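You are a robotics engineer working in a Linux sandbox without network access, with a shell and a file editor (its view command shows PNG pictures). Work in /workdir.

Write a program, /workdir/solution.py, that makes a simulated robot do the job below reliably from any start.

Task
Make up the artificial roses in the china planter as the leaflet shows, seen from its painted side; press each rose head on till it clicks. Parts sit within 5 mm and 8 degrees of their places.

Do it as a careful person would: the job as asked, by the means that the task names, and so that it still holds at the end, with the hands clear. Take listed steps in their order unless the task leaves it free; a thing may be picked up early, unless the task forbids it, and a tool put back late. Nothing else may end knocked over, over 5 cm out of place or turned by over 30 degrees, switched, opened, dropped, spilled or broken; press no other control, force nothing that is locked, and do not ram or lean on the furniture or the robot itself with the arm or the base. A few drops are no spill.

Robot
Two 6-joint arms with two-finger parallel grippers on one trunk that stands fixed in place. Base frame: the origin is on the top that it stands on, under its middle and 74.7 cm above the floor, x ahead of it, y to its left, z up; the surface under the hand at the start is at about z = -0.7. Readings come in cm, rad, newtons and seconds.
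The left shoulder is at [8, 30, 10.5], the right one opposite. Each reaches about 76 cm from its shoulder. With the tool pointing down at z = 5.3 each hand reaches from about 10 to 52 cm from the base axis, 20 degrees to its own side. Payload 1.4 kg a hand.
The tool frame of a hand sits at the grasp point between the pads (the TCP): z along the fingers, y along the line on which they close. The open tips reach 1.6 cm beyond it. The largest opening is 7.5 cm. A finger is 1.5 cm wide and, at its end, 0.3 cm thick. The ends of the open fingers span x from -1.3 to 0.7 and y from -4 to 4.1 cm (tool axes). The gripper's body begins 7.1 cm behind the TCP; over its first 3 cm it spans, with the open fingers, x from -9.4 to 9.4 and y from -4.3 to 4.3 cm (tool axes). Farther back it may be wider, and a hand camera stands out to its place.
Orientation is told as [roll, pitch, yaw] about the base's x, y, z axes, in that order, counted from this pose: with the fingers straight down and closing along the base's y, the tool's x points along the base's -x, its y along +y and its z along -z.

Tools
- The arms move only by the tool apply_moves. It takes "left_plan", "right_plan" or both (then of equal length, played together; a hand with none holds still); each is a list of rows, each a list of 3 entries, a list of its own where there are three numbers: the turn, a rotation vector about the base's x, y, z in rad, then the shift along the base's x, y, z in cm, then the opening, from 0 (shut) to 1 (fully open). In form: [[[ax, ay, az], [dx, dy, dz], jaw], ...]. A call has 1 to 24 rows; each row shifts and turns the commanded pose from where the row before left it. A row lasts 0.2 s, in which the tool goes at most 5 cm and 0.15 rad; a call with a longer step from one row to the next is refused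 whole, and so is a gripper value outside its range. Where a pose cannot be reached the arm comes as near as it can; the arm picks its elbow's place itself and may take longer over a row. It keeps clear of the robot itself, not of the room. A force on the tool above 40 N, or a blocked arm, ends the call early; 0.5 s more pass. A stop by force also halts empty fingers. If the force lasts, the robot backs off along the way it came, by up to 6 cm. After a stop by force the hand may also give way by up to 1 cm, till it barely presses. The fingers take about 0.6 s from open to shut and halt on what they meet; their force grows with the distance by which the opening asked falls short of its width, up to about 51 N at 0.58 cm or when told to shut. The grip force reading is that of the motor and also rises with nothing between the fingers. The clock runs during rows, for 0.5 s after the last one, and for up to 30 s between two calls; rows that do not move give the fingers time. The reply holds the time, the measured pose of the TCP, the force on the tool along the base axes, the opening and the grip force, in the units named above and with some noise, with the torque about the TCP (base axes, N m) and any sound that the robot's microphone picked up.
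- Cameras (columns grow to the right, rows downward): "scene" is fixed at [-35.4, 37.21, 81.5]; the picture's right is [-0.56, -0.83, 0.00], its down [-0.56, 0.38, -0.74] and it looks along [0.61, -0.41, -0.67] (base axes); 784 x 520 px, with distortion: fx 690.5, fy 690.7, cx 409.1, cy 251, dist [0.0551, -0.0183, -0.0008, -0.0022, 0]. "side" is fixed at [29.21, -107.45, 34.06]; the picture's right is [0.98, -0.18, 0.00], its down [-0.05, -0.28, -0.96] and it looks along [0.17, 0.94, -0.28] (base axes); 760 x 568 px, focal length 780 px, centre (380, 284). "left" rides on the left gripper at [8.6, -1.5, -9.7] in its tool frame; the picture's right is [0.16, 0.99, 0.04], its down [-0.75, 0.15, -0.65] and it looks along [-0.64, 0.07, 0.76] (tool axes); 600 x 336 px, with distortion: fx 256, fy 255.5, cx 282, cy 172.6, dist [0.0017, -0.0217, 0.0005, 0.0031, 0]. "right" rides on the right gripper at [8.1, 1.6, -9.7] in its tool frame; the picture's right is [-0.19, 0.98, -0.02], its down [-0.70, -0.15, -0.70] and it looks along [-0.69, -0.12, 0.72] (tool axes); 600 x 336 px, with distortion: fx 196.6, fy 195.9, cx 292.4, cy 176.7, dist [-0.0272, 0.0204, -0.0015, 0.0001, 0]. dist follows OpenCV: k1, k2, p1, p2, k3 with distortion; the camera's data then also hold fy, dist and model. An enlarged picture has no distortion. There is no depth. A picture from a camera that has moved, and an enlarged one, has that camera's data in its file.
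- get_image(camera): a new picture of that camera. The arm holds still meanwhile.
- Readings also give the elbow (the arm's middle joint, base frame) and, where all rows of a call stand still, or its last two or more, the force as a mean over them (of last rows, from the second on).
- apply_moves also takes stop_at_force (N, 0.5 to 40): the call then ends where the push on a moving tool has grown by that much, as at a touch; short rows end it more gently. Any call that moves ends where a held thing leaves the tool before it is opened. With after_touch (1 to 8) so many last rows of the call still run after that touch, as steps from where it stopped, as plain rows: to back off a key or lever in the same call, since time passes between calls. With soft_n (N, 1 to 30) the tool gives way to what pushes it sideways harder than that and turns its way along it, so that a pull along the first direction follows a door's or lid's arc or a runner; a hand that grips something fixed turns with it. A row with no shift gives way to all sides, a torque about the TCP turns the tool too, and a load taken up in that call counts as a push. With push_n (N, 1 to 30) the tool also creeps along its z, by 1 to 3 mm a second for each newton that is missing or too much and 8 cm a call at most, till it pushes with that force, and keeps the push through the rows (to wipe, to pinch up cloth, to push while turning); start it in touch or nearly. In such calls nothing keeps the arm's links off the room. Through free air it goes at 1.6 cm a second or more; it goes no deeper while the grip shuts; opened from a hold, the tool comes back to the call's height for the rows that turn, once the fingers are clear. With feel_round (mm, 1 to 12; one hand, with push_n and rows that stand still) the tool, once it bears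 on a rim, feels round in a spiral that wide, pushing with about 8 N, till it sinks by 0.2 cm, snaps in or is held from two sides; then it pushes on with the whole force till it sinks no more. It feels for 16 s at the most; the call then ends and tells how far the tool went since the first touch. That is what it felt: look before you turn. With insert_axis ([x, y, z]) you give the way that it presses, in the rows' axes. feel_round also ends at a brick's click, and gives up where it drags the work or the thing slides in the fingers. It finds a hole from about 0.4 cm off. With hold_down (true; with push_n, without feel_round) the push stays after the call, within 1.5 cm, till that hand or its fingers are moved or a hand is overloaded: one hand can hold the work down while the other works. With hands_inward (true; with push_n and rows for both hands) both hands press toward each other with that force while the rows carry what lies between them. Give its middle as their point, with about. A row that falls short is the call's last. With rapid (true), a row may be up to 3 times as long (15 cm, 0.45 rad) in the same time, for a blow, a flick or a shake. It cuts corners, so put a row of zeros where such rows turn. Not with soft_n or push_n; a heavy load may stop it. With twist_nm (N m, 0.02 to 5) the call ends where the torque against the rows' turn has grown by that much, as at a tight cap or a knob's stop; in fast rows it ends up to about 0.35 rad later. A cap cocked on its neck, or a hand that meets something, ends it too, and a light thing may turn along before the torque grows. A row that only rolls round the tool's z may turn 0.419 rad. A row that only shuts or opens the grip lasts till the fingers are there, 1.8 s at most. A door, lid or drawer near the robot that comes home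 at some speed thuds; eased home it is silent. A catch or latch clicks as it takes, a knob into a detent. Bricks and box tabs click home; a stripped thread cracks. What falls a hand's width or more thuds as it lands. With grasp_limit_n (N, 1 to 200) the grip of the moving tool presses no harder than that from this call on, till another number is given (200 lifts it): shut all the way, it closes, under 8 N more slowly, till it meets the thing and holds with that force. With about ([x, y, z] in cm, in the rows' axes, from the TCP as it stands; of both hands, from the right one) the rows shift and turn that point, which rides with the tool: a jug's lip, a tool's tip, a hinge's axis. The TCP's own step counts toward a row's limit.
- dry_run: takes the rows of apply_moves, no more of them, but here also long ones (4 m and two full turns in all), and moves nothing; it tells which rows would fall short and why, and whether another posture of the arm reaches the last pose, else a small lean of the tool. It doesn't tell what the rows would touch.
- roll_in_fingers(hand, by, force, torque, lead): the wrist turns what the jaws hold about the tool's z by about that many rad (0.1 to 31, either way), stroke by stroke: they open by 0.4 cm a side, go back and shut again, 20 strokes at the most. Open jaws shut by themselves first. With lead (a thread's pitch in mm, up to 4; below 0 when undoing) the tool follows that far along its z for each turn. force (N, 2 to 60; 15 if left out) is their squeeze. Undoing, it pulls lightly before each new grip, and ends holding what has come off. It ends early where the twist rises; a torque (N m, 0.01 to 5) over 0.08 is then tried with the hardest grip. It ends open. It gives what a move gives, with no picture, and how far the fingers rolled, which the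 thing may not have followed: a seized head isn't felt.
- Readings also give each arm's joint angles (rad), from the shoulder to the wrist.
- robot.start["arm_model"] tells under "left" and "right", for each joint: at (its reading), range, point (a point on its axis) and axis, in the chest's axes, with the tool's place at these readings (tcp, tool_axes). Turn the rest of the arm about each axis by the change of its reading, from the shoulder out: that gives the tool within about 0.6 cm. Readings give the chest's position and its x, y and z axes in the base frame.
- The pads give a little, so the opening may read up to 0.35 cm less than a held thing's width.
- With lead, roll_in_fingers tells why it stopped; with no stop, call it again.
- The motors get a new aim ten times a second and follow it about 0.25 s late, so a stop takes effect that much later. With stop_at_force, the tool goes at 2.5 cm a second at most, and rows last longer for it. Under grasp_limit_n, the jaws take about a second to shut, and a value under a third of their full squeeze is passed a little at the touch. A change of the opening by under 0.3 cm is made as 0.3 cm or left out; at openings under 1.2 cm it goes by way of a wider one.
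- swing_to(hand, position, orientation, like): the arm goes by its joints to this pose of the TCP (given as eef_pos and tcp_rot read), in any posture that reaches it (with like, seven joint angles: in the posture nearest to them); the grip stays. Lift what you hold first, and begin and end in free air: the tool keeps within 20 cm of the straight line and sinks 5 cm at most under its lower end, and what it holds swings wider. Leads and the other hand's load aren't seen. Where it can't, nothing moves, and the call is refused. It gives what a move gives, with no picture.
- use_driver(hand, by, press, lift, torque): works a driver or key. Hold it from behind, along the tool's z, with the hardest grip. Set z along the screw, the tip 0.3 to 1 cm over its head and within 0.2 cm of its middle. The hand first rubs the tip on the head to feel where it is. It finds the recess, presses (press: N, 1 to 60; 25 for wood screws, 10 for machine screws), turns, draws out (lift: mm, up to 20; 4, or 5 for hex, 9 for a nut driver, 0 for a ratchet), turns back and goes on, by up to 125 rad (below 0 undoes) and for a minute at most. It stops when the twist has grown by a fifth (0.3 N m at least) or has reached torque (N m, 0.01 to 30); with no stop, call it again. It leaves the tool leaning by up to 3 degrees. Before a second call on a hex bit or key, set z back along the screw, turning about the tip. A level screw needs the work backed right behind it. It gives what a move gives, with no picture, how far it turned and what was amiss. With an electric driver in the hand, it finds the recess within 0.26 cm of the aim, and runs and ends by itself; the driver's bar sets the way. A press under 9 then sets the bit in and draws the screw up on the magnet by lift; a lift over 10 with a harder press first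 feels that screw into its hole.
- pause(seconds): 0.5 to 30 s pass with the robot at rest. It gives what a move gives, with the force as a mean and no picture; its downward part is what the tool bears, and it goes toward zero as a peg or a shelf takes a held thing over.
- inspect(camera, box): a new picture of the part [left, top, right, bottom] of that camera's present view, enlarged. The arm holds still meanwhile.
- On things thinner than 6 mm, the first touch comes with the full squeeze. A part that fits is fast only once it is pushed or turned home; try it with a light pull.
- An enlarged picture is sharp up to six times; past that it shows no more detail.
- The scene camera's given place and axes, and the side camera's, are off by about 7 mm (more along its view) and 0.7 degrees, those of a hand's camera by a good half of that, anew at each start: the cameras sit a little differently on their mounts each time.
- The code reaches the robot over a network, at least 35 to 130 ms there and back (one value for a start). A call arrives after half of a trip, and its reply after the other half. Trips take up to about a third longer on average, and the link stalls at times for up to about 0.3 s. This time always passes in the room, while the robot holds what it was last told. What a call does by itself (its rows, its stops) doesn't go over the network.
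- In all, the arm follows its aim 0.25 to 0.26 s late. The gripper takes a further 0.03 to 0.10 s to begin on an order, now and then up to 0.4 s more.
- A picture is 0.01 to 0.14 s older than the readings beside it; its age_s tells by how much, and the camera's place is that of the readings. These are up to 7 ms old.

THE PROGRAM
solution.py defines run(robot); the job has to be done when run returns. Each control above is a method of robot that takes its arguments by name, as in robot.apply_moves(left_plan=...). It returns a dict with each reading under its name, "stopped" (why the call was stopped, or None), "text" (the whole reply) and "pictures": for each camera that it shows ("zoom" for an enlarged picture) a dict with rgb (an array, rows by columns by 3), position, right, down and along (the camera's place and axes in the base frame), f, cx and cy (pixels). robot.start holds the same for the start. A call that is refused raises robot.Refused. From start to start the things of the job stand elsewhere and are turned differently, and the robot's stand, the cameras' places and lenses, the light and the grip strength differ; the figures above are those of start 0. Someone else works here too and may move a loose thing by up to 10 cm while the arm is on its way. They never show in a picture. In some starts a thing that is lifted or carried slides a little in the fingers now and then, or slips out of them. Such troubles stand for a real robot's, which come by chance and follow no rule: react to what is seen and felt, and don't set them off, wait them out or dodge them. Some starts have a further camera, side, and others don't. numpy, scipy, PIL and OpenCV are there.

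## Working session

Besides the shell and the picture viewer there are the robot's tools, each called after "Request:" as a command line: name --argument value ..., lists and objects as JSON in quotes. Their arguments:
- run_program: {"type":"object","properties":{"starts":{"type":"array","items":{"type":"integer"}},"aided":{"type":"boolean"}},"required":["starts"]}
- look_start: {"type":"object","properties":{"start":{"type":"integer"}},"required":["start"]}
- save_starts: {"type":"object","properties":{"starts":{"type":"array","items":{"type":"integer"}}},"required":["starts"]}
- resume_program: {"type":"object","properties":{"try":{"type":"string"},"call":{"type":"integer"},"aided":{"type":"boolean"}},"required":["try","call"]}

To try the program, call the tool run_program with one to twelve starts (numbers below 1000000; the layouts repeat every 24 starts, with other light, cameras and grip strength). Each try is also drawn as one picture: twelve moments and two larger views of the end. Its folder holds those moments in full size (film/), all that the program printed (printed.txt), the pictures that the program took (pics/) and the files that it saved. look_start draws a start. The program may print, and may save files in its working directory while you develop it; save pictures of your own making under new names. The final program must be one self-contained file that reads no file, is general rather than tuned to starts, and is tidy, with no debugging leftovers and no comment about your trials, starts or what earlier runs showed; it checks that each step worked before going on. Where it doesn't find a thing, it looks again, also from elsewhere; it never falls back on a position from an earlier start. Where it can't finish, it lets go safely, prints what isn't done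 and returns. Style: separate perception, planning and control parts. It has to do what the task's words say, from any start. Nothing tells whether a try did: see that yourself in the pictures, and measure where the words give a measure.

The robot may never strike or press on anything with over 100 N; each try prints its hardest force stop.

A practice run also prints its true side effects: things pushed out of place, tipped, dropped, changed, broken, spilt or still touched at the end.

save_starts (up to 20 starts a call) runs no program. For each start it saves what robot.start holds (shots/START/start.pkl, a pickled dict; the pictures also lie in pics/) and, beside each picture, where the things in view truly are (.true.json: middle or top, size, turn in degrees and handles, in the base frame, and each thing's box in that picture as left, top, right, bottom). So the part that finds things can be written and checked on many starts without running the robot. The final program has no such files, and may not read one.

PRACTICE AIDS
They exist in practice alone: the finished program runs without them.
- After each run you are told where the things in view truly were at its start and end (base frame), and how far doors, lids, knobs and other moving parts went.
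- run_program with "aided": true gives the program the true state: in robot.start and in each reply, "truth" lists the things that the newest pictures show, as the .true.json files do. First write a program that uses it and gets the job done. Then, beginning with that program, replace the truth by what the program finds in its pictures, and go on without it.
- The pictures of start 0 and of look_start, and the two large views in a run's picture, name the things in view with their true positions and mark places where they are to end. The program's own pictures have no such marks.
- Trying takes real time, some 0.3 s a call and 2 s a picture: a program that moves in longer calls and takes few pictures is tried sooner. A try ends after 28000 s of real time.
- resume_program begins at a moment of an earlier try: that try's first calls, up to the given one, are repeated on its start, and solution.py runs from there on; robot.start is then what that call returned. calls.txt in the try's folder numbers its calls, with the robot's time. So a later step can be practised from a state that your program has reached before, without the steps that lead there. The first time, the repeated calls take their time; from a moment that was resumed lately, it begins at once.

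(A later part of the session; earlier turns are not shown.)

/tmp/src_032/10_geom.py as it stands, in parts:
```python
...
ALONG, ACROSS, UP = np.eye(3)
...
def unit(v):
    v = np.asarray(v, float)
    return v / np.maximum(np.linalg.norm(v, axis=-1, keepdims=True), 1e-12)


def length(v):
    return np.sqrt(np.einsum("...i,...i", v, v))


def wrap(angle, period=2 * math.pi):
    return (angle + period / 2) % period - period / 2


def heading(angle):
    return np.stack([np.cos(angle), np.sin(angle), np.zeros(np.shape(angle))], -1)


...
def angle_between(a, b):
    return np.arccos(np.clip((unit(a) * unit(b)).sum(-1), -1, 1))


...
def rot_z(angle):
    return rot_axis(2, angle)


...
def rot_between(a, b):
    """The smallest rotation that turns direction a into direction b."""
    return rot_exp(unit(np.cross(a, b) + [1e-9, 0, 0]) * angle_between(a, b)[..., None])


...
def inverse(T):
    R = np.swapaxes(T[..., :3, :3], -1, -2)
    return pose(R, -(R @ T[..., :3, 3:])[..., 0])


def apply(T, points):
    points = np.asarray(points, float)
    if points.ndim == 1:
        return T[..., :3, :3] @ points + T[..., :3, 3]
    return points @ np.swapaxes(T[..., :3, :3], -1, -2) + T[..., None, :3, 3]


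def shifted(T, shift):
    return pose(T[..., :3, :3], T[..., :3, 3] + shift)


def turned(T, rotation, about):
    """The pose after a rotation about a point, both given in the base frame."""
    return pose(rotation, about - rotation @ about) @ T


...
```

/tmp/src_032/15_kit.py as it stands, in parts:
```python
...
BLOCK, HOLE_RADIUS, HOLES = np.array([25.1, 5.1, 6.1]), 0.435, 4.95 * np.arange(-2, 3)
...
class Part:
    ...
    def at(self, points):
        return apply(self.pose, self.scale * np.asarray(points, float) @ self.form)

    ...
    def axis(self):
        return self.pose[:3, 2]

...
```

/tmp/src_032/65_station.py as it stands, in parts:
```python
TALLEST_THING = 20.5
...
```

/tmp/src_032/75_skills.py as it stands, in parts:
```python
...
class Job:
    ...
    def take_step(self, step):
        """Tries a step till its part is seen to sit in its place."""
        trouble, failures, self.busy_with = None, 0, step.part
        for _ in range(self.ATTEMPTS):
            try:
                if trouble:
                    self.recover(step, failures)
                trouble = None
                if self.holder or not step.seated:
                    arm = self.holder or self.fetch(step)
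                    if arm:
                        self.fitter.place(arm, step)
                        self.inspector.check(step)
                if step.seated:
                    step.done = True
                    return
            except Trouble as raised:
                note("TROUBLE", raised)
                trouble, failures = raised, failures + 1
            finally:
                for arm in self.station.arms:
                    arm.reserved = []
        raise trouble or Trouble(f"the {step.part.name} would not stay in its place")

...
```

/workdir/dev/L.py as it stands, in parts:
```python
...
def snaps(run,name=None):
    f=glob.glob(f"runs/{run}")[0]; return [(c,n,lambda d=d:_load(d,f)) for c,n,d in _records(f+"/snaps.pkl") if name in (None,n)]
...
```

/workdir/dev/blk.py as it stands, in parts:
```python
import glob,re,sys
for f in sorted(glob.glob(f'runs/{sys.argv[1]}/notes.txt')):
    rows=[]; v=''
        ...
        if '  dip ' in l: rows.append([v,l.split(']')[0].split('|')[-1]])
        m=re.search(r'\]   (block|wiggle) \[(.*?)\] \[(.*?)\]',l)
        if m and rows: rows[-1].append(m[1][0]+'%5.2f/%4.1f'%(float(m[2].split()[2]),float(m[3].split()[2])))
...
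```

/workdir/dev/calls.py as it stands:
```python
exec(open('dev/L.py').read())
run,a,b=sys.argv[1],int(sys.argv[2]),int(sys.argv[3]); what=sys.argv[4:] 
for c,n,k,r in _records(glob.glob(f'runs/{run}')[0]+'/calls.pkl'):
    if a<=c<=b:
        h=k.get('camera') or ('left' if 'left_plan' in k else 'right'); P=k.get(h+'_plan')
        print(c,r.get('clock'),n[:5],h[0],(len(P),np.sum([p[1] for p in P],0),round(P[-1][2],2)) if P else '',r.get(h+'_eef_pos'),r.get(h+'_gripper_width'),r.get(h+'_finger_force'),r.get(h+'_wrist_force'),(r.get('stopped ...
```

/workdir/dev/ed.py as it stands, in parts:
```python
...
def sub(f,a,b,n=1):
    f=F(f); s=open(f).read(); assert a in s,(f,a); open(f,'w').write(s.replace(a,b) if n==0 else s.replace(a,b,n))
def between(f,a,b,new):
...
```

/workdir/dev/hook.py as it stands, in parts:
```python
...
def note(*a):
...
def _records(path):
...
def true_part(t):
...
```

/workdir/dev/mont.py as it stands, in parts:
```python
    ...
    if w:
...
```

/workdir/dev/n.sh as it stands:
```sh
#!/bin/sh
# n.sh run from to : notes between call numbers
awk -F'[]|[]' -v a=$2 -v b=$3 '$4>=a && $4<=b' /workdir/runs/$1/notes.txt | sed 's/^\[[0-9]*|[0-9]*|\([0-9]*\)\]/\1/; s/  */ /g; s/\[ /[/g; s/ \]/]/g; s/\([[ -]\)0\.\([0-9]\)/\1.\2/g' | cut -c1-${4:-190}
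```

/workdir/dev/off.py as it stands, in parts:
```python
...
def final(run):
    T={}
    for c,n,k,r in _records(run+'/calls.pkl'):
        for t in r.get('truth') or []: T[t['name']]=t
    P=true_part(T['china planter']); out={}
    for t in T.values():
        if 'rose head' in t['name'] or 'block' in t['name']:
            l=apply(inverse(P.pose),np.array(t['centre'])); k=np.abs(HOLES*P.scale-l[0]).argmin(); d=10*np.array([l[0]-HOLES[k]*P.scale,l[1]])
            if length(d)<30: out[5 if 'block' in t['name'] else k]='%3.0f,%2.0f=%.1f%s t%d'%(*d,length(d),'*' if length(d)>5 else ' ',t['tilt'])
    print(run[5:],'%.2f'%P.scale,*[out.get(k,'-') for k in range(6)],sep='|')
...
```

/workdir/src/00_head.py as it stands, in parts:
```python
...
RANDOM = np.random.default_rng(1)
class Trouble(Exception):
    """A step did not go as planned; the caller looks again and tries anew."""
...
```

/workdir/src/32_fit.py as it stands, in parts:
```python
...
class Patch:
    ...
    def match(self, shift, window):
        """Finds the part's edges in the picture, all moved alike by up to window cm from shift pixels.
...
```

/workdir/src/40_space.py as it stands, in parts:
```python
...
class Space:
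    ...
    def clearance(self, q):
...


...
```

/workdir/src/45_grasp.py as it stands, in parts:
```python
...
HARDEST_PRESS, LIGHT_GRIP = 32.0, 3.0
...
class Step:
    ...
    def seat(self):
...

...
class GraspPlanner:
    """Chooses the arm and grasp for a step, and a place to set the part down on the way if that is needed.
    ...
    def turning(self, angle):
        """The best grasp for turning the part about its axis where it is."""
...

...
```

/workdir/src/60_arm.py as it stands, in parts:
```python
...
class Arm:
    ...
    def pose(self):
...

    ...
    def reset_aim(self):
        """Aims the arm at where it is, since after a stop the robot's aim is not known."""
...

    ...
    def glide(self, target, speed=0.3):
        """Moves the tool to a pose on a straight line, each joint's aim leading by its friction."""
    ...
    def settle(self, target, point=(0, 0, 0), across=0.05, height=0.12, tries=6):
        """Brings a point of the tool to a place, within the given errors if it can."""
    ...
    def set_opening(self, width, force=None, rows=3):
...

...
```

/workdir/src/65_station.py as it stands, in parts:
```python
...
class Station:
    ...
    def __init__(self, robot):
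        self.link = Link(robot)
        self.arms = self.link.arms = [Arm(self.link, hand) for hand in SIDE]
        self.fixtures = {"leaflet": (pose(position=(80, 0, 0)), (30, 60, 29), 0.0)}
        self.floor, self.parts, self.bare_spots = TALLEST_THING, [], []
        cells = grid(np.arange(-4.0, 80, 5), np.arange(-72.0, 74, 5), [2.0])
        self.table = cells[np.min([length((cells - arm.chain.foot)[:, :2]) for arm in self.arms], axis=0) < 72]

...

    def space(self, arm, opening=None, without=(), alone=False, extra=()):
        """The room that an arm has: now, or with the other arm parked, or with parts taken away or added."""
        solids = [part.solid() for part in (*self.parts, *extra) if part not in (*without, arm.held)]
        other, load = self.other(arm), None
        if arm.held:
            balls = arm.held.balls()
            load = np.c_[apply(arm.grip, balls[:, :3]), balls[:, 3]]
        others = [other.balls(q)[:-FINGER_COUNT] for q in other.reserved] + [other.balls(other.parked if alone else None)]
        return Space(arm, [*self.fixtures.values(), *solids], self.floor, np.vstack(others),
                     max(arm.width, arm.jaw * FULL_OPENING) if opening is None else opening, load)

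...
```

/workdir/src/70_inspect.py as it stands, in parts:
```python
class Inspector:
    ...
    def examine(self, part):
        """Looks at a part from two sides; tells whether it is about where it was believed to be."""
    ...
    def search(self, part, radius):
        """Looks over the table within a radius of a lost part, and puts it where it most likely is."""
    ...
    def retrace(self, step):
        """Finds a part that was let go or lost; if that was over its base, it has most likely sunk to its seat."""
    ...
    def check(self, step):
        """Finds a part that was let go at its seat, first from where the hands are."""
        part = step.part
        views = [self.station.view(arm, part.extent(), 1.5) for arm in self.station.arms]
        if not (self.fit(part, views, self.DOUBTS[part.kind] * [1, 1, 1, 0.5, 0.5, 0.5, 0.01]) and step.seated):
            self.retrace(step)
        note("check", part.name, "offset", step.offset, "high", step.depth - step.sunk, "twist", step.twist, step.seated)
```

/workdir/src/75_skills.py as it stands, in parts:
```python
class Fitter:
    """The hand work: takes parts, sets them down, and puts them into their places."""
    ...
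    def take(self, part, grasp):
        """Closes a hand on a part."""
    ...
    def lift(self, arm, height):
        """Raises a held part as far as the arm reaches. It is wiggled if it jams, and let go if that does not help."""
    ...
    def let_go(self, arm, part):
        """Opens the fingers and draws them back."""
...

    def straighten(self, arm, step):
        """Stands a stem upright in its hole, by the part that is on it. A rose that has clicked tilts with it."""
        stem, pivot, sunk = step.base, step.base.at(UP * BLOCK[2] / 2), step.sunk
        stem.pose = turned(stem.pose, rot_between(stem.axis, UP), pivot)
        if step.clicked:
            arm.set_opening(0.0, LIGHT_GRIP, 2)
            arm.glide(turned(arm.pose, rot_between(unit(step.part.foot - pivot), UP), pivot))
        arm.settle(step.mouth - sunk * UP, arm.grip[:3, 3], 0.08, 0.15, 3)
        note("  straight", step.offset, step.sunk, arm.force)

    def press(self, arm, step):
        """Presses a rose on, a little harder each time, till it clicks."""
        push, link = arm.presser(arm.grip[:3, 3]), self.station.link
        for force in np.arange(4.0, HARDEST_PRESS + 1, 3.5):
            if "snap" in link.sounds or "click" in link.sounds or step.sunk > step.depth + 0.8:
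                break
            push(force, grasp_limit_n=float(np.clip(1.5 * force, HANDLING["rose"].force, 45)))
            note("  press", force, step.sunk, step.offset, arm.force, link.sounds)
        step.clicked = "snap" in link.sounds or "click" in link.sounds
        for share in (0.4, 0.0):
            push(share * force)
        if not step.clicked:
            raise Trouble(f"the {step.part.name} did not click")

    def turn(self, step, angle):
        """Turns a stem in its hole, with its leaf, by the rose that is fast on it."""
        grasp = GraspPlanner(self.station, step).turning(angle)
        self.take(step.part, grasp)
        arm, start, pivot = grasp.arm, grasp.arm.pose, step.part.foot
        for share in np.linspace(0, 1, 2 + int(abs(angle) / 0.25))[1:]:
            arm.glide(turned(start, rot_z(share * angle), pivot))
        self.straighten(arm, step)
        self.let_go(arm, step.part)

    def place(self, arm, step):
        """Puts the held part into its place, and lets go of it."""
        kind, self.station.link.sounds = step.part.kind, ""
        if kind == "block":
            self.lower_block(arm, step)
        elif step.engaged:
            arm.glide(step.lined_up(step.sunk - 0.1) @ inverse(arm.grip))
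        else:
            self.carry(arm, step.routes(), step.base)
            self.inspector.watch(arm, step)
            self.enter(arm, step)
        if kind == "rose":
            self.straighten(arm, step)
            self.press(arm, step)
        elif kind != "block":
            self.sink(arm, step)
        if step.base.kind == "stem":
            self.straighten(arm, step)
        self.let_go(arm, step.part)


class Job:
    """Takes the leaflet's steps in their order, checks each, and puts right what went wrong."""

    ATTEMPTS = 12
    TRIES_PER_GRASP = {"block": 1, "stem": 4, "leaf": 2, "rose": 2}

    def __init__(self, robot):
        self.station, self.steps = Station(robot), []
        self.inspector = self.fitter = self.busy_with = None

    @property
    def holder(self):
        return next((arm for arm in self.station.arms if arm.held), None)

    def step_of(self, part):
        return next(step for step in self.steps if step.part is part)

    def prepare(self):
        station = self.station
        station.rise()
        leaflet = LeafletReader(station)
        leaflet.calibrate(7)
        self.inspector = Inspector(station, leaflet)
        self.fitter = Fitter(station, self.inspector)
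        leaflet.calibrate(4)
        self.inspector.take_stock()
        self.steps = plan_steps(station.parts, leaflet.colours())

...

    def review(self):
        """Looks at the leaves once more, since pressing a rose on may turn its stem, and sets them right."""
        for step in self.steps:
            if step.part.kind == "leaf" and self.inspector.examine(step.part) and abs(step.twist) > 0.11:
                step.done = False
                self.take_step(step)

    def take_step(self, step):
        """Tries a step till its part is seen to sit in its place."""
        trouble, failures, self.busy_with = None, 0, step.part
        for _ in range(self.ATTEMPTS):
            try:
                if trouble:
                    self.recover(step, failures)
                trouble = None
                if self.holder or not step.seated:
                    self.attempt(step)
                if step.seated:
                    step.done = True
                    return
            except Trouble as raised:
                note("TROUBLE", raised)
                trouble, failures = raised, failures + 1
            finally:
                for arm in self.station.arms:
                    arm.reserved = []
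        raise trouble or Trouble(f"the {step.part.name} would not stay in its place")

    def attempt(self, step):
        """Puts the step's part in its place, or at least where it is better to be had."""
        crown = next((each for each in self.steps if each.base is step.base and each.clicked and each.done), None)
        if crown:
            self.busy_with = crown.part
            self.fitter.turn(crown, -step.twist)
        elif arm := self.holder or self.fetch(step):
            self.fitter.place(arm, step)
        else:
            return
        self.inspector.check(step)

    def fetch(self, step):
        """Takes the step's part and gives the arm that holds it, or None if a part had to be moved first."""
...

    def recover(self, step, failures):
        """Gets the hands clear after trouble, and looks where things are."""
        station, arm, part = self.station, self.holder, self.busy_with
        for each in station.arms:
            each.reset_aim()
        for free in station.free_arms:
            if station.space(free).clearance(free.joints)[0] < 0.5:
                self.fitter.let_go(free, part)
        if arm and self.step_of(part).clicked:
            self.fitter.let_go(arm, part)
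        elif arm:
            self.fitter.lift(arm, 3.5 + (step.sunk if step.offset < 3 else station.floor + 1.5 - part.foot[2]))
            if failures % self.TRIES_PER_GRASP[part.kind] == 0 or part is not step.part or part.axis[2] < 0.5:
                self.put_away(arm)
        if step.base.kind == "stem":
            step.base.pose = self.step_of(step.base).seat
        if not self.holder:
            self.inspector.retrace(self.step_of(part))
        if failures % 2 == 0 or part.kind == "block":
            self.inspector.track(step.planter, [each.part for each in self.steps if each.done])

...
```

```bash
cd /workdir && cat > /tmp/t.py <<'E'
exec(open('dev/L.py').read())
np.set_printoptions(precision=0)
for run in sorted(glob.glob('runs/033*')):
    S=snaps(run[5:],'take_step')
    if len(S)<7: continue
    job=S[6][2]()[0]
    print(run[5:],*[1000*s.part.axis[:2] for s in job.steps[:6]])
E
python3 /tmp/t.py; cat src/32_fit.py
```

```text
033_start120 [-13.  -5.] [-2. -3.] [-2. -3.] [ 0. -4.] [-2. -4.] [-7. -5.]
033_start121 [-9.  2.] [ 12. -14.] [-10.  -2.] [-12.   6.] [-6.  2.] [-1. -2.]
033_start127 [-12.  -2.] [-5. -2.] [-4.  3.] [-6. -0.] [-11.  -2.] [-6. -1.]
033_start128 [ 1. 14.] [ 2. 13.] [6. 8.] [ 0. 16.] [ 1. 15.] [ 4. 16.]
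033_start132 [-5. -8.] [ 2. -6.] [-4. -9.] [ 1. -7.] [ 3. -3.] [-2. -8.]
033_start134 [-8.  1.] [-7. -2.] [-4. -0.] [-8. -1.] [-7.  1.] [1. 3.]
033_start135 [-14.   0.] [-3.  1.] [ 2. -2.] [-6.  2.] [-10. -15.] [-6.  2.]
033_start136 [ 1. -3.] [-9. -4.] [-8. -4.] [ 2. -3.] [-5. -6.] [ 2. -3.]
033_start137 [-31.   8.] [-3.  3.] [-1.  5.] [-1.  8.] [1. 5.] [-15.  -5.]
033_start138 [-12.  -1.] [-10.   3.] [-5.  0.] [-5. -1.] [-5. -4.] [-6. -0.]
033_start143 [-9. -0.] [-3. -0.] [-4. -1.] [-2.  0.] [-3.  0.] [-1.  3.]


# ---- Fitting the parts' shapes to pictures ----

def doubt(shift, height=None, tilt=0.0, turn=0.0, scale=0.0):
    """How far a part may be from where it is believed to be: turns about x, y, z, shifts, and scale."""
    return np.array([tilt, tilt, turn, shift, shift, shift if height is None else height, scale]) + 1e-4


def displace(part, change, pivot):
    part.pose = turned(part.pose, rot_exp(change[:3]), pivot)
    part.pose = shifted(part.pose, change[3:6] + change[6] * (part.foot - pivot))
    part.scale *= 1 + change[6]


def near_sight(wedges, eye, part, margin):
    """Those wedges that may stand between the eye and a part."""
    line = np.linspace(part.middle, eye, 30)
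    reach = length(part.extent() - part.middle).max() + margin + 1.5
    return [planes for planes in wedges if (line @ planes[:, :3].T - planes[:, 3]).max(1).min() < reach]


class Patch:
    """The piece of one view that shows one part, with its edges and colours worked out."""

    def __init__(self, view, part, palette, wedges):
        self.view, self.part, self.wedges = view, part, wedges
        self.detail = view.pixels_per_cm(part.middle)
        level = blur(np.log(view.rgb.astype(np.float32) + 14), 1.1)
        self.slope = [cv2.Sobel(level, cv2.CV_32F, *order, scale=0.125) for order in ((1, 0), (0, 1))]
        xx, yy, xy = ((self.slope[i] * self.slope[j]).sum(2) for i, j in ((0, 0), (1, 1), (0, 1)))
        strongest = cv2.dilate(xx + yy, np.ones((5, 5), np.uint8)) + 0.022 ** 2
        masks = [palette.mask(view, colour) for colour in part.shape.clouds]
        self.maps = np.dstack([(xx - yy) / strongest, 2 * xy / strongest, masks[0], masks[-1]])

    def edges(self):
        """The part's edge points that this view should show, their normals in the picture, and their spacing."""
        part, view = self.part, self.view
        points, tangents = part.shape.edges(part.local(view.eye))
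        points, ahead = part.at(points), part.at(points + 0.01 * tangents)
        shown = view.shows(points, 3, self.wedges + part.wedges())
        along = unit(view.project(ahead[shown]) - view.project(points[shown]))
        return points[shown], along[:, ::-1] * [1, -1], length(tangents[shown])

    def outline(self, corners, width):
        """Pairs of points just inside and just outside the outline of one of the part's pieces."""
        view, corners = self.view, self.part.at(corners)
        loop = corners[cv2.convexHull(np.float32(view.project(corners)), returnPoints=False)[:, 0]]
        loop = np.vstack([loop, loop[0]])
        steps = np.diff(loop, axis=0)
        along = np.r_[0, np.cumsum(length(steps))]
        marks = np.linspace(0, along[-1], 2 + int(along[-1] / max(1.5 * self.part.shape.spacing, 0.06 * min(along[-1], 15))))[:-1]
        side = np.clip(np.searchsorted(along, marks, "right") - 1, 0, len(steps) - 1)
        points = loop[side] + unit(steps)[side] * (marks - along[side])[:, None]
        out = width * unit(np.cross(steps[side], points - view.eye))
        free = np.isinf(first_hit(view.eye, unit(points + out - view.eye), None, self.part.wedges()))
        free &= view.shows(points, 0, self.wedges) & view.shows(points + out, 0, self.wedges)
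        return (points - 0.6 * out)[free], (points + 0.6 * out)[free]

    def clouds(self):
        clouds = [self.part.at(cloud) for cloud in self.part.shape.clouds.values()]
        return [cloud[self.view.shows(cloud, 0, self.wedges + self.part.wedges())] for cloud in clouds]

    def probes(self, width):
        """Points and their weights on the maps; a part that is where it is thought to be scores high."""
        points, normals, _ = self.edges()
        twice, gain = 2 * bearing(normals), math.hypot(1, width * self.detail) / (len(points) + 12)
        probes = [np.c_[points, gain * np.cos(twice), gain * np.sin(twice), np.zeros((len(points), 2))]]
        colours, regions = list(self.part.shape.clouds), [(cloud, k, 0.3) for k, cloud in enumerate(self.clouds())]
        for colour, corners in self.part.shape.pieces:
            inside, outside = self.outline(corners, width + 0.12)
            regions += [(inside, colours.index(colour), 1.0), (outside, colours.index(colour), -1.0)]
        total = 10 + sum(len(points) * max(weight, 0) for points, _, weight in regions)
        for points, channel, weight in regions:
            probes.append(np.c_[points, np.tile(np.eye(4)[2 + channel] * 2 * weight / total, (len(points), 1))])
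        probes = np.float32(np.vstack(probes))
        return probes[:, :3], probes[:, 3:]

    def cover(self):
        """How much of the part should show here, and how much of that has its colour."""
        cloud = self.clouds()[-1]
        if not len(cloud):
            return 0.0, 0.0
        cloud = cloud + 0.2 * (self.part.middle - cloud) * (self.part.kind == "rose")
        count = len(list(self.part.shape.clouds.values())[-1]) / 2
        return len(cloud) / count, sample(self.maps[..., 3], self.view.project(cloud)[None]).sum() / count

    def edge_strength(self, pixels, normals, offsets):
        """How sharply the colour changes across the model's edges, at some offsets from them."""
        places = pixels[:, None] + offsets[:, None] * normals[:, None]
        dx, dy = (sample(slope, places) for slope in self.slope)
        nx, ny = normals.T[:, :, None, None]
        return np.maximum(length(dx * nx + dy * ny) - 1.5 * length(dy * nx - dx * ny), 0)

    def match(self, shift, window):
        """Finds the part's edges in the picture, all moved alike by up to window cm from shift pixels.

        Gives the model's points, their normals, where each was found, how well, and its likely error.
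        """
        points, normals, spacing = self.edges()
        if len(points) < 5:
            return np.zeros((0, 3)), np.zeros((0, 2)), np.zeros((0, 2)), np.zeros(0), np.zeros(0)
        pixels = self.view.project(points) + shift
        slack, window = np.maximum((0.03 + 0.08 * spacing) * self.detail, 1.2), window * self.detail
        half = int(1.5 * window + 3 * slack.max()) + 2
        offsets = np.arange(-half, half + 1)
        strength = self.edge_strength(pixels, normals, offsets)
        peaks = (strength >= ndimage.maximum_filter1d(strength, 3)) * strength ** 2 / (strength ** 2 + 0.018 ** 2)
        smooth = ndimage.gaussian_filter1d(peaks, 0.7 * slack.min())
        moves = grid(*[np.linspace(-window, window, 2 * int(window) + 3)] * 2)
        rows = np.arange(len(points))
        votes = smooth[rows, np.rint(moves @ normals.T).astype(int) + half].sum(1)
        expected = normals @ moves[np.argmax(votes * np.exp(-0.25 * (length(moves) / window) ** 2))]
        worth = peaks * np.exp(-0.5 * ((offsets - expected[:, None]) / (1.5 * slack[:, None])) ** 2)
        best = (worth * strength ** 0.3)[:, 1:-1].argmax(1) + 1
        found = offsets[best] + peak_offset(*(strength[rows, best + step] for step in (-1, 0, 1)))
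        noise = 0.02 + 0.06 * spacing + 0.4 / self.detail
        return points, normals, pixels + found[:, None] * normals, worth[rows, best], noise


def patches(part, views, palette, wedges, margin, detail):
    cuts = [view.cut(part.extent(), margin + 2.2, detail) for view in views]
    return [cut and Patch(cut, part, palette, near_sight(wedges, cut.eye, part, margin)) for cut in cuts]


def search_pose(part, seen, spread, pivot=None):
    """Moves a part, within spread, to where the patches bear it out best. Gives the score."""
    pivot = part.middle if pivot is None else pivot
    size = length(part.extent() - pivot).max()
    reach = max(spread[3:6].max(), 0.7 * size * spread[:3].max())
    total, root, score = np.zeros(7), np.diag(spread), 0.0
    for stage, width in enumerate([w for w in (0.7, 0.35, 0.2) if w < 0.6 * reach] + [0.12, 0.1]):
        tests = [(patch.view, blur(patch.maps, width * patch.detail), *patch.probes(width)) for patch in seen]
        mean = np.zeros(7)
        for count in (300 if stage else 1200, 250, 200):
            tries = mean + RANDOM.normal(size=(count, 7)) @ root.T
            turns = rot_exp(tries[:, :3]) * (1 + tries[:, 6, None, None])
            scores = -0.012 * (((total + tries) / spread) ** 2).sum(1)
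            for view, maps, points, weights in tests:
                if len(points):
                    moved = apply(pose(turns, pivot + tries[:, 3:6]), points - pivot)
                    scores += sample(maps, view.project(moved)).reshape(count, -1) @ weights.ravel() / len(tests)
            best = tries[np.argsort(-scores)[:20]]
            mean, score = np.average(best, 0, np.linspace(1, 0, 20) ** 2), scores.max()
            root = np.linalg.cholesky(1.3 * np.cov(best.T) + np.diag(0.04 * spread) ** 2)
        displace(part, mean, pivot)
        total, pivot = total + mean, pivot + mean[3:6]
    return score


def search_guesses(part, seen, guesses, spread, wider, pivot=None):
    """Moves a part to the best pose near any of the guesses, of which the first is the most likely. Gives the score."""
    results, scale = [], part.scale
    for k, guess in enumerate(guesses):
        part.pose, part.scale = guess, scale
        score = search_pose(part, seen, wider if k else spread, pivot)
        results.append((score - 0.05 * (k > 0), part.pose, part.scale))
    note("  guesses", part.name, np.array([r[0] for r in results])) if len(results) > 1 else None
    score, part.pose, part.scale = max(results, key=lambda result: result[0])
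    return score


def search_drift(seen, drift):
    """The shift across the line of sight, of about drift cm at most, that best lays parts on one view's patches."""
    moves = grid(*[np.linspace(-2.5 * drift, 2.5 * drift, 3 + 2 * int(30 * drift))] * 2)
    scores = -0.03 * (length(moves) / drift) ** 2
    for patch in filter(None, seen):
        points, weights = patch.probes(0.1)
        if len(points):
            pixels = patch.view.project(points + (moves @ patch.view.camera[:3, :2].T)[:, None])
            scores += sample(blur(patch.maps, 0.08 * patch.detail), pixels).reshape(len(moves), -1) @ weights.ravel()
    return moves[scores.argmax()]


def fit_edges(parts, seen, spreads, drifts=0.15, pivot=None):
    """Fits parts to their edges. seen holds each part's patches; each view may be off as a whole by its drift.

    Gives the share of each part's edges found in each view, and the covariance of all parts' changes.
    """
    count = len(seen[0])
    drifts = np.full(count, drifts)
    pivots = [part.middle if pivot is None else pivot for part in parts]
    prior = np.r_[np.concatenate(spreads), np.repeat(drifts, 2)] ** -2.0
    first = 7 * len(parts)
    total = np.concatenate([np.zeros(first), *map(search_drift, zip(*seen), drifts)])
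    for window in (0.3, 0.15, 0.07, 0.03):
        rows, misses, weights, noise, owners = [], [], [], [], []
        for (i, j), patch in np.ndenumerate(np.array(seen, object)):
            if patch is None:
                continue
            view, drift = patch.view, slice(first + 2 * j, first + 2 * j + 2)
            detail = view.pixels_per_cm(pivots[0])
            points, normals, found, worth, errors = patch.match(total[drift] * detail, window)
            local = apply(inverse(view.camera), points)
            pull = np.c_[normals, -(normals * local[:, :2]).sum(1) / local[:, 2]] * view.f / local[:, 2:]
            pull, lever = pull @ view.camera[:3, :3].T / detail, points - pivots[i]
            rows.append(np.zeros((len(points), len(prior))))
            rows[-1][:, 7 * i:7 * i + 7] = np.c_[np.cross(lever, pull), pull, (lever * pull).sum(1)]
            rows[-1][:, drift] = normals
            misses.append((((found - view.project(points)) / detail - total[drift]) * normals).sum(1))
            weights.append(worth)
            noise.extend(errors)
            owners += [i * count + j] * len(points)
        if not owners:
            return np.zeros((len(parts), count)), np.diag(1 / prior)
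        rows, misses, weights, noise = np.vstack(rows), np.concatenate(misses), np.concatenate(weights), np.array(noise)
        step = np.zeros(len(prior))
        for tolerance in (8, 3, 1.5, 1, 1):
            trust = weights / (1 + ((misses - rows @ step) / (tolerance * noise)) ** 2) / (1.5 * noise) ** 2
            normal = rows.T * trust @ rows + np.diag(prior)
            step = np.linalg.solve(normal, rows.T * trust @ misses - prior * total)
        for i, part in enumerate(parts):
            displace(part, step[7 * i:7 * i + 7], pivots[i])
            pivots[i] = pivots[i] + step[7 * i + 3:7 * i + 6]
        total += step
    note_drift(seen, total[first:].reshape(-1, 2), pivots[0])
    agree = (weights > 0.25) & (np.abs(misses - rows @ step) < 1.5 * noise)
    found, sought = (np.bincount(owners, values, len(parts) * count) for values in (agree, None))
    return (found / (sought + 3)).reshape(len(parts), count), np.linalg.inv(normal)


def place_part(part, views, palette, wedges, spread, guesses=None):
    """Fits a part to views, from the best of some guesses at its pose. Gives the share of it that is borne out."""
    coarse, fine = (8, 16) if part.kind in ("planter", "block") else (12, 35)
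    seen = [patch for patch in patches(part, views, palette, wedges, 2 * spread[3], coarse) if patch]
    wider = np.maximum(spread, doubt(0, 0, 0.2, 0.2))
    score = search_guesses(part, seen, [part.pose] if guesses is None else guesses, spread, wider)
    seen = patches(part, views, palette, wedges, 0.3, fine)
    if part.kind == "rose" or not seen:
        note("  place", part.name, score, colour_share(seen), part.foot, part.axis)
        return max(colour_share(seen), score - 0.15)
    support = fit_edges([part], [seen], [np.minimum(spread, doubt(0.3, 0.3, 0.06, 0.06, 0.02))])[0][0]
    note("  place", part.name, score, support, colour_share(seen), part.foot, part.axis)
    return min(colour_share(seen), max(support) - 0.08)


def colour_share(seen):
    """How much of a part has its colour, in the worst of the patches that should show it."""
    covers = [patch.cover() for patch in seen if patch]
    most = max([shown for shown, _ in covers], default=0.0)
    return min([found / shown for shown, found in covers if shown > max(0.4 * most, 0.05)], default=0.0)


def is_lying(part, floor):
    return bool(part.middle[2] < floor + 3.6)


def resting_poses(part, floor):
    """The part's pose, and then the other ways in which it might rest there."""
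    poses = [part.pose]
    if not is_lying(part, floor):
        turns = {"block": np.outer((-0.17, 0.17), part.pose[:3, 1]), "leaf": np.outer(np.arange(0.4, 3, 0.4), part.axis)}
        return poses + [turned(part.pose, rot_exp(turn), part.middle) for turn in turns.get(part.kind, ())]
    if part.kind == "stem":
        return [part.pose, part.pose, turned(part.pose, rot_z(math.pi), part.middle)]
    for rest in REST_POSES[part.kind]:
        R = rot_z(bearing(part.pose[:3, 0])) @ rest
        if angle_between(R[:, 2], part.axis) > 0.3:
            foot = part.middle - R[:, 2] * part.scale * part.shape.bulk[0]
            poses.append(pose(R, np.r_[foot[:2], floor - part.scale * (part.shape.corners @ R[2]).min()]))
    return poses
```

```bash
cd /workdir && cp -r src /tmp/src_039 && python3 - <<'E'
exec(open('/workdir/dev/ed.py').read())
sub('65','''        self.floor, self.parts, self.bare_spots = TALLEST_THING, [], []
''','''        self.floor, self.parts, self.bare_spots, self.stem_axes = TALLEST_THING, [], [], []
''')
sub('65','''    def space(self, arm,''','''    @property
    def plumb(self):
        """The way that is straight up at the planter, as its bare stems were seen to stand."""
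        return unit(np.median(self.stem_axes, axis=0))

    def leans(self, stem):
        """A stem has some play in its hole: at rest it either stands plumb or leans on the hole's edge."""
        return angle_between(stem.axis, self.plumb) > 0.018

    def space(self, arm,''')
sub('70','''            self.retrace(step)
        note("check"''','''            self.retrace(step)
        if part.kind == "stem" and step.seated:
            self.station.stem_axes.append(part.axis)
        note("check"''')
open('src/70_inspect.py','a').write('''
    def is_askew(self, step):
        """Looks whether a fitted leaf has turned, or its stem leans."""
        twisted = self.examine(step.part) and abs(step.twist) > 0.1
        leaning = self.examine(step.base) and self.station.leans(step.base)
        note("askew", step.base.name, step.along, "twist", step.twist, "lean", 1000 * (step.base.axis - self.station.plumb)[:2], twisted, leaning)
        return twisted or leaning
''')
between('75','''    def straighten(''','''    def press(''','''    def straighten(self, arm, step):
        """Stands a stem plumb in its hole, by the part that is on it.

        A rose that has clicked tilts with it, and is taken a little past plumb to bring the stem's foot back too.
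        """
        stem, plumb, pivot, sunk = step.base, self.station.plumb, step.base.at(UP * BLOCK[2] / 2), step.sunk
        stem.pose = turned(stem.pose, rot_between(stem.axis, plumb), pivot if self.station.leans(stem) else stem.top)
        target = step.mouth - sunk * plumb
        if step.clicked:
            back = target - step.part.foot
            target = target + 0.45 * back / max(1.0, length(back) / 0.5)
            arm.set_opening(0.0, LIGHT_GRIP, 2)
            arm.glide(turned(arm.pose, rot_between(unit(step.part.foot - pivot), unit(target - pivot)), pivot))
            note("  back", back)
        arm.settle(target, arm.grip[:3, 3], 0.08, 0.15, 3)
        note("  straight", step.part.foot - target, step.sunk, arm.force)

''')
between('75','''    def turn(''','''    def place(''','''    def set_right(self, step, angle):
        """Turns a stem with its leaf by an angle and stands it plumb, by the rose that is fast on it."""
        grasp = GraspPlanner(self.station, step).turning(angle)
        self.take(step.part, grasp)
        arm, start, pivot = grasp.arm, grasp.arm.pose, step.part.foot
        step.base.pose = shifted(step.base.pose, pivot - step.seat[:3, 3])
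        for share in np.linspace(0, 1, 1 + math.ceil((abs(angle) - 0.05) / 0.25))[1:]:
            arm.glide(turned(start, rot_z(share * angle), pivot))
        self.straighten(arm, step)
        self.let_go(arm, step.part)

''')
between('75','''    def review(''','''    def take_step(''','''    def review(self):
        """Looks at the leafy stems once more, since pressing a rose on may turn or tilt them, and sets them right."""
        for rounds_left in range(self.REVIEWS, -1, -1):
            askew = [step for step in self.steps if step.part.kind == "leaf" and self.inspector.is_askew(step)]
            if not askew:
                return
            if not rounds_left:
                raise Trouble(f"a {askew[0].base.name} stays a little askew")
            for leaf in askew:
                rose = next(step for step in self.steps if step.base is leaf.base and step.clicked)
                try:
                    self.inspector.retrace(rose)
                    self.fitter.set_right(rose, -leaf.twist)
                except Trouble as raised:
                    note("TROUBLE", raised)
                    self.clear_hands(rose.part)

''')
between('75','''        crown = next((each''','''        self.inspector.check(step)''','''        arm = self.holder or self.fetch(step)
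        if arm:
            self.fitter.place(arm, step)
    ''')
between('75','''    def recover(''','''            self.fitter.lift(arm, 3.5 +''','''    def clear_hands(self, part):
        """Draws back a hand that is empty in a tight spot, or that holds a rose which has clicked."""
        for arm in self.station.arms:
            arm.reset_aim()
            if self.step_of(part).clicked if arm.held else self.station.space(arm).clearance(arm.joints)[0] < 0.5:
                self.fitter.let_go(arm, part)

    def recover(self, step, failures):
        """Gets the hands clear after trouble, and looks where things are."""
        self.clear_hands(self.busy_with)
        station, arm, part = self.station, self.holder, self.busy_with
        if arm:
''')
sub('75','    ATTEMPTS = 12\n','    ATTEMPTS, REVIEWS = 12, 6\n')
E
sed -n '/def attempt/,/def fetch/p' src/75_skills.py
cat > exp/turn.py <<'E'
RESUME = ("033_start137", 1041, 14)
def _assemble(job):
    job.station.stem_axes = [unit(np.array([-.001, .005, 1]))]
    job.review()
    leaves = [s for s in job.steps if s.part.kind == "leaf"]
    for angles in ((0.3, -0.45, 0.25), (0, 0, 0), (0, 0, 0)):
        for step, a in zip(leaves, angles):
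            crown = next(each for each in job.steps if each.base is step.base and each.clicked)
            note("INJECT", a)
            plain = Fitter.straighten
            def wedge(self, arm, step):
                arm.set_opening(0.0, LIGHT_GRIP, 2)
                arm.settle(step.part.foot + 0.6 * heading(RANDOM.uniform(0, 6.28)), arm.grip[:3, 3], 0.1, 0.15, 2)
            Fitter.straighten = wedge
            try: job.inspector.retrace(crown); job.fitter.set_right(crown, a)
            except Trouble as t: note("TROUBLE", t)
            Fitter.straighten = plain
        note("REVIEW"); job.review()
    Job.review = lambda job: None
Job.assemble = _assemble
E
dev/b.sh exp/turn.py; grep -n "def heading" -A3 src/10_geom.py
```

```text
    def attempt(self, step):
        """Puts the step's part in its place, or at least where it is better to be had."""
        arm = self.holder or self.fetch(step)
        if arm:
            self.fitter.place(arm, step)
            self.inspector.check(step)

    def fetch(self, step):
30:def heading(angle):
31-    return np.stack([np.cos(angle), np.sin(angle), np.zeros(np.shape(angle))], -1)
32-
33-
```

Request:
resume_program --try "033_start137" --call 1041 --aided true

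```text
start 137: the program ran to its end; ended at 2296 s after 442 calls; force stops 0; side effects: none; picture: runs/040_start137/film.png
truly, at the start (base frame, cm): china planter middle [45.3, -18.5, 2.8], turned -99.0 degrees; stem block middle [23.4, -16.0, 3.1], turned 115.0 degrees; short flower stem middle [45.6, 16.0, 6.7], turned -96.0 degrees; medium flower stem middle [44.2, 2.5, 8.5], turned -96.0 degrees; leaf pair middle [60.7, 11.2, 0.7], turned 3.0 degrees; long flower stem middle [45.8, 20.5, 10.4], turned -96.0 degrees; leaf pair middle [39.7, 29.3, 0.7], turned 111.0 degrees; medium flower stem middle [45.1, 11.5, 8.5], turned -96.0 degrees; leaf pair middle [29.6, 3.7, 1.8], turned -89.0 degrees; short flower stem middle [44.6, 7.0, 6.7], turned -96.0 degrees; blue rose head middle [13.3, -51.4, 1.6], turned 108.0 degrees; pink rose head middle [33.3, -45.2, 2.7], turned 116.0 degrees; white rose head middle [19.0, -35.9, 1.6], turned -111.0 degrees; yellow rose head middle [29.4, -33.2, 1.6], turned 29.0 degrees; red rose head middle [33.6, -60.1, 2.7], turned -65.0 degrees; rose planter leaflet middle [62.7, -20.7, 13.3], turned -95.0 degrees
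truly, at the end (base frame, cm): china planter middle [45.3, -18.5, 2.8], turned -99.0 degrees; stem block middle [45.4, -18.6, 4.1], turned 81.0 degrees; short flower stem middle [47.0, -8.0, 7.1], turned -144.0 degrees; medium flower stem middle [44.6, -23.9, 9.0], turned -86.0 degrees; leaf pair middle [45.4, -18.6, 15.8], turned -98.0 degrees; long flower stem middle [45.4, -18.6, 10.8], turned -140.0 degrees; leaf pair middle [44.6, -23.8, 12.1], turned -99.0 degrees; medium flower stem middle [46.2, -13.3, 9.0], turned -128.0 degrees; leaf pair middle [46.2, -13.3, 12.1], turned -99.0 degrees; short flower stem middle [43.7, -29.1, 7.1], turned -85.0 degrees; blue rose head middle [47.0, -8.0, 14.3], turned -125.0 degrees; pink rose head middle [46.2, -13.3, 17.9], turned 179.0 degrees; white rose head middle [45.4, -18.6, 21.6], turned 6.0 degrees; yellow rose head middle [44.6, -23.9, 17.9], turned 34.0 degrees; red rose head middle [43.7, -29.1, 14.3], turned 14.0 degrees
```

```bash
cd /workdir && cat > dev/ask.py <<'E'
exec(open('dev/L.py').read())
import re
for run in sorted(glob.glob('runs/'+sys.argv[1]+'*')):
    R={c:r for c,n,k,r in _records(run+'/calls.pkl')}; print(run)
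    T={}; last=0; on=len(sys.argv)>2
    for l in open(run+'/notes.txt'):
        m=re.match(r'\[\d+\|\d+\|(\d+)\] (.*)',l)
        if not m: continue
        c=int(m[1]); s=re.sub(r' +',' ',m[2])
        for k in range(last,c+1):
            for t in R[k].get('truth') or []: T[t['name']]=t
        last=c
        if s.startswith('askew'):
            on=True
            P=true_part(T['china planter']); along=float(s.split()[3]); st=[t for k in range(c-3,c+1) for t in R[k].get('truth') or [] if s.split()[1] in t['name']]
            t=min(st,key=lambda t:length((np.array(t['centre'])-foot)[:2])); ro=min([u for u in T.values() if 'rose head' in u['name']],key=lambda u:length((np.array(t['centre'])-u['centre'])[:2]))
            lf=min([u for k in range(c-8,c+1) for u in R[k].get('truth') or [] if 'leaf pair' in u['name']],key=lambda u:length((np.array(t['centre'])-u['centre'])[:2]))
            l0=apply(inverse(P.pose),np.array(ro['centre'])); l0[0]-=HOLES[np.abs(HOLES*P.scale-l0[0]).argmin()]*P.scale
            print(c,s[6:],'| true tilt',t['tilt'],'rose',np.round(10*(P.pose[:3,:3]@l0)[:2]),'yaw',round(np.degrees(wrap(np.radians(lf['yaw']-P.t['yaw']),math.pi))))
        elif re.search('place .* stem',s): foot=np.array(re.findall(r'\[(.*?)\]',s)[-2].split(),float)
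        elif on and re.search('TROUBLE|INJECT|REVIEW|  back|!!|Trace',m[2]): print(c,s[:120])
E
python3 dev/ask.py 040
```

```text
runs/040_start137Traceback (most recent call last):
  File "/workdir/dev/ask.py", line 17, in <module>
    lf=min([u for k in range(c-8,c+1) for u in R[k].get('truth') or [] if 'leaf pair' in u['name']],key=lambda u:length((np.array(t['centre'])-u['centre'])[:2]))
                                               ~^^^
KeyError: -4
```

```bash
cd /workdir && sed -i 's/range(c-8,c+1)/range(max(c-8,0),c+1)/' dev/ask.py && python3 dev/ask.py 040
```

```text
runs/040_start137
4 medium stem -4.95 twist -0.02 lean [ 1. -5.] False False | true tilt 0 rose [ 1. -1.] yaw 0
8 medium stem 4.95 twist 0.01 lean [ 1. -5.] False False | true tilt 0 rose [ 0. -0.] yaw 0
16 long stem 0.0 twist -0.01 lean [ 0.62 49.36] False True | true tilt 2 rose [-2.  5.] yaw 0
35  back [-0.01 -0.75 0.02]
44 medium stem -4.95 twist -0.02 lean [ 1. -5.] False False | true tilt 0 rose [ 1. -1.] yaw 0
48 medium stem 4.95 twist -0.01 lean [ 1. -5.] False False | true tilt 0 rose [ 0. -0.] yaw 0
52 long stem 0.0 twist -0.03 lean [ 0. -0.] False False | true tilt 2 rose [-1. -5.] yaw 0
52 INJECT 0.3
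74 INJECT -0.45
96 INJECT 0.25
116 REVIEW
124 medium stem -4.95 twist 0.03 lean [ 0.31 -2.19] False False | true tilt 0 rose [ 2. -1.] yaw 15
132 medium stem 4.95 twist -0.44 lean [65.92 52.65] True True | true tilt 0 rose [ 0. -1.] yaw -26
140 long stem 0.0 twist 0.25 lean [ 43.12 -11.8 ] True True | true tilt 0 rose [ 2. -1.] yaw 14
157  back [-0.82 -0.63 0.05]
171 TROUBLE the white rose is not where it was
181 medium stem -4.95 twist 0.25 lean [35.96 22.25] True True | true tilt 2 rose [6. 1.] yaw 14
185 medium stem 4.95 twist 0.0 lean [ 0. -0.] False False | true tilt 2 rose [-2.  3.] yaw 0
193 long stem 0.0 twist 0.2 lean [27.4 9.15] True True | true tilt 1 rose [5. 1.] yaw 12
213  back [-0.38 -0.32 0.01]
236  back [-0.4 -0.16 0.01]
243 medium stem -4.95 twist -0.0 lean [ 0. -0.] False False | true tilt 0 rose [-0.  0.] yaw 1
247 medium stem 4.95 twist -0.01 lean [ 0. -0.] False False | true tilt 1 rose [2. 3.] yaw 0
251 long stem 0.0 twist 0.01 lean [ 0. -0.] False False | true tilt 0 rose [ 1. -1.] yaw 0
251 INJECT 0
269 INJECT 0
290 INJECT 0
298 TROUBLE the white rose is not where it was
298 REVIEW
306 medium stem -4.95 twist -0.0 lean [ 9.77 -1.54] False False | true tilt 0 rose [ 2. -1.] yaw 0
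314 medium stem 4.95 twist 0.0 lean [-38.53 12.37] False True | true tilt 0 rose [ 0. -1.] yaw 0
322 long stem 0.0 twist 0.01 lean [-1.32 1.02] False False | true tilt 0 rose [1. 0.] yaw 0
338  back [ 0.45 -0.14 0.01]
345 medium stem -4.95 twist -0.0 lean [ 9.77 -1.54] False False | true tilt 0 rose [1. 0.] yaw 0
349 medium stem 4.95 twist -0.01 lean [-0. -0.] False False | true tilt 2 rose [ 2. -5.] yaw 0
357 long stem 0.0 twist -0.0 lean [-1.61 -2.81] False False | true tilt 0 rose [1. 0.] yaw 0
357 INJECT 0
376 INJECT 0
395 INJECT 0
416 REVIEW
424 medium stem -4.95 twist -0.02 lean [ 1.34 -2.69] False False | true tilt 0 rose [ 1. -1.] yaw 0
432 medium stem 4.95 twist -0.02 lean [-1.54 -1.4 ] False False | true tilt 0 rose [ 1. -1.] yaw 0
440 long stem 0.0 twist 0.01 lean [2.66 8.58] False False | true tilt 0 rose [ 1. -1.] yaw 1
```

```bash
cd /workdir && dev/n.sh 040_start137 0 60 150 | grep -v guesses; dev/n.sh 040_start137 116 172 150 | grep -v guesses;  python3 dev/calls.py 040_start137 0 16 | cut -c1-100
```

```text
4 place leaf 1.18 [.87 .85] .67 [45.64 -13.7 11.32] [-0. .02 1.]
4 place medium stem -.0 .0 [45.86 -13.71 1.7] [0. -0. 1.]
4 askew medium stem -4.95 twist -.02 lean [1. -5.] False False
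8 place leaf 1.22 [.81 .81] .74 [44.13 -24.2 11.38] [0. 0. 1.]
8 place medium stem -.0 .0 [44. -24.3 1.73] [0. -0. 1.]
8 askew medium stem 4.95 twist .01 lean [1. -5.] False False
12 place leaf 1.31 [.79 .77] .73 [44.74 -18.36 15.07] [-.02 .03 1.]
16 place long stem 1.07 [.89 .31] .88 [45.46 -18.79 2.05] [-0. .05 1.]
16 askew long stem .0 twist -.01 lean [.62 49.36] False True
20 place white rose 1.04 .85 [44.73 -18.64 19.97] [.01 .08 1.]
20 take white rose -.52 left tilt 1.2 [-.45 -.12 2.45] [44.73 -18.64 19.97] None
24 place white rose .84 .77 [44.79 -18.25 19.91] [.01 .08 1.]
24 confirm [.16 .1 -.35]
33 grip [.03 .1 -.01] 5.05 [-.7 .8 -.4]
35 back [-.01 -.75 .02]
37 straight [.01 .1 -.02] 1.07 [-2.3 2.3 .6]
44 place leaf .93 [.54 .58] .72 [45.21 -13.17 11.09] [.15 -.35 .93]
44 place medium stem -.0 .0 [45.87 -13.72 1.7] [-0. -0. 1.]
44 askew medium stem -4.95 twist -.02 lean [1. -5.] False False
48 place leaf 1.42 [.84 .71] .69 [44.6 -23.66 11.35] [-0. -0. 1.]
48 place medium stem -.0 .0 [44.01 -24.3 1.73] [-0. 0. 1.]
48 askew medium stem 4.95 twist -.01 lean [1. -5.] False False
52 place leaf .96 [.83 .71] .7 [45.81 -18.64 15.06] [-.02 -.03 1.]
52 place long stem -.0 .0 [44.95 -19.46 1.64] [-0. .01 1.]
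52 askew long stem .0 twist -.03 lean [0. -0.] False False
52 INJECT .3
56 place pink rose 1.22 .85 [46.35 -13.09 16.38] [.01 -.04 1.]
56 take pink rose -.42 left tilt 1.4 [-.48 -.13 2.35] [46.35 -13.09 16.38] None
60 place pink rose .99 .96 [45.62 -13.56 16.5] [0. -.04 1.]
60 confirm [-.2 -.77 .37]
116 REVIEW
120 place leaf 1.24 [.7 .79] .75 [46.26 -13.91 11.28] [.03 -0. 1.]
124 place medium stem 1.32 [.79 .69] .95 [45.77 -13.61 1.72] [-0. 0. 1.]
124 askew medium stem -4.95 twist .03 lean [.31 -2.19] False False
128 place leaf 1.15 [.83 .79] .72 [44.2 -23.95 11.25] [-0. .01 1.]
132 place medium stem 1.09 [.58 .84] .94 [44.01 -24.39 1.72] [.06 .06 1.]
132 askew medium stem 4.95 twist -.44 lean [65.92 52.65] True True
136 place leaf 1.3 [.79 .82] .64 [45.1 -18.61 14.93] [0. -.01 1.]
140 place long stem .93 [.71 .46] .98 [44.33 -18.61 2.57] [.04 -.01 1.]
140 askew long stem .0 twist .25 lean [43.12 -11.8] True True
144 place yellow rose 1.1 .98 [43.96 -24.22 16.12] [.06 .05 1.]
144 take yellow rose -.93 right tilt 1.0 [.3 -.3 2.54] [43.96 -24.22 16.12] None
149 place yellow rose 1.47 .99 [44.23 -24.17 16.3] [.06 .05 1.]
149 confirm [-.28 -.13 .08]
153 grip [.04 .03 -.1] 5.05 [-.1 .6 .7]
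157 back [-.82 -.63 .05]
160 straight [-.01 .17 .05] .96 [2.7 .6 .6]
167 place white rose .96 .88 [45.58 -18.6 20.01] [.04 -.02 1.]
167 take white rose -.41 left tilt 1.4 [-.25 -.43 2.35] [45.58 -18.6 20.01] None
171 place white rose .34 .82 [46.29 -17.17 20.1] [.04 -.02 1.]
171 TROUBLE the white rose is not where it was
0 1508.5 start r  [49.54, -29.39, 19.92] 0.0 0.1 [1.7, -0.4, 0.6]   
1 1510.8 apply l (7, array([ 0.56,  0.15, -5.43]), 0.0) [33.82, -15.28, 21.58] 0.04 0.1 [0.1, -0.4, 
2 None inspe l  None None None None   
3 1514.2 apply r (12, array([-10.32,   7.55,  -0.9 ]), 0.0) [39.46, -21.71, 19.48] 0.0 0.1 [0.8, 0.2
4 None inspe r  None None None None   
5 1518.8 apply r (11, array([-2.82, -6.62, -8.98]), 0.0) [36.19, -28.11, 10.98] 0.0 0.1 [1.0, -1.1, 
6 None inspe r  None None None None   
7 1521.3 apply l (8, array([-1.03, -4.97,  0.91]), 0.0) [32.44, -19.89, 21.47] 0.04 0.0 [-1.5, 1.6, 
8 None inspe l  None None None None   
9 1526.3 apply l (14, array([ 8.61, 14.7 ,  3.05]), 0.0) [41.15, -5.68, 24.88] 0.04 0.0 [0.1, 1.1, -
10 None inspe l  None None None None   
11 1530.8 apply r (18, array([ 2.6 , 13.99, 10.92]), 0.0) [38.5, -14.69, 20.78] 0.0 0.1 [0.3, -0.4, 
12 None inspe r  None None None None   
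13 1535.3 apply r (12, array([-5.55, -7.77, -8.71]), 0.0) [33.34, -22.0, 12.63] 0.0 0.0 [0.0, -0.4, 
14 None inspe r  None None None None   
15 1539.0 apply r (14, array([ 18.98, -11.94,   3.15]), 0.0) [51.79, -34.3, 16.03] 0.0 0.0 [-2.1, 0.
16 None inspe r  None None None None   
```

```bash
cd /workdir && cat > dev/lean4.py <<'E'
exec(open('dev/L.py').read())
# per grip on a mounted rose: true rose offset (mm) through the calls
for run in sorted(glob.glob('runs/'+sys.argv[1]+'*')):
    T={}; line=None; print(run)
    for c,n,k,r in _records(run+'/calls.pkl'):
        for t in r.get('truth') or []: T[t['name']]=t
        if n!='apply_moves' or 'china planter' not in T: continue
        h='left' if 'left_plan' in k else 'right'; P=true_part(T['china planter']); e=np.array(r[h+'_eef_pos'])
        ro=min([u for u in T.values() if 'rose head' in u['name']],key=lambda u:length(e-u['centre']))
        l0=apply(inverse(P.pose),np.array(ro['centre'])); i=np.abs(HOLES*P.scale-l0[0]).argmin(); l0[0]-=HOLES[i]*P.scale; d=10*(P.pose[:3,:3]@l0)[:2]
        shut=k[h+'_plan'][-1][2]==0 and r[h+'_gripper_width']>3 and length(e-ro['centre'])<2 and length(d)<15 and i in(1,2,3)
        if line is None and shut and (len(sys.argv)==2 or 'snap' in str(r.get('heard'))): line=[c,i]; after=0
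        if line:
            after+=not shut; line.append(('O' if not shut else '')+'%.0f,%.0f'%tuple(d+.01)+('t%d'%ro['tilt'] if after==3 else ''))
            if after==3: print(*line); line=None
E
python3 dev/lean4.py 040
```

```text
runs/040_start137
88 3 0,-0 1,-1 2,-1 2,-2 -1,2 -1,2 O0,-1 O0,-0 O0,-1t0
153 3 1,-1 1,1 0,2 0,1 -11,-5 -11,-5 -11,-5 -12,-6 O-1,3 O-2,3 O-2,3t2
233 2 0,0 0,0 0,0 -6,-2 O0,1 O1,-1 O1,-1t0
284 3 0,-0 0,-0 -3,-3 -4,-3 O0,-1 O0,-1 O0,-1t0
336 3 0,-0 -1,-0 8,-2 O2,-5 O2,-5 O2,-5t2
389 3 -2,-4 -2,-4 2,-5 2,-5 O-1,-4 O-2,-4 O-2,-4t2
```

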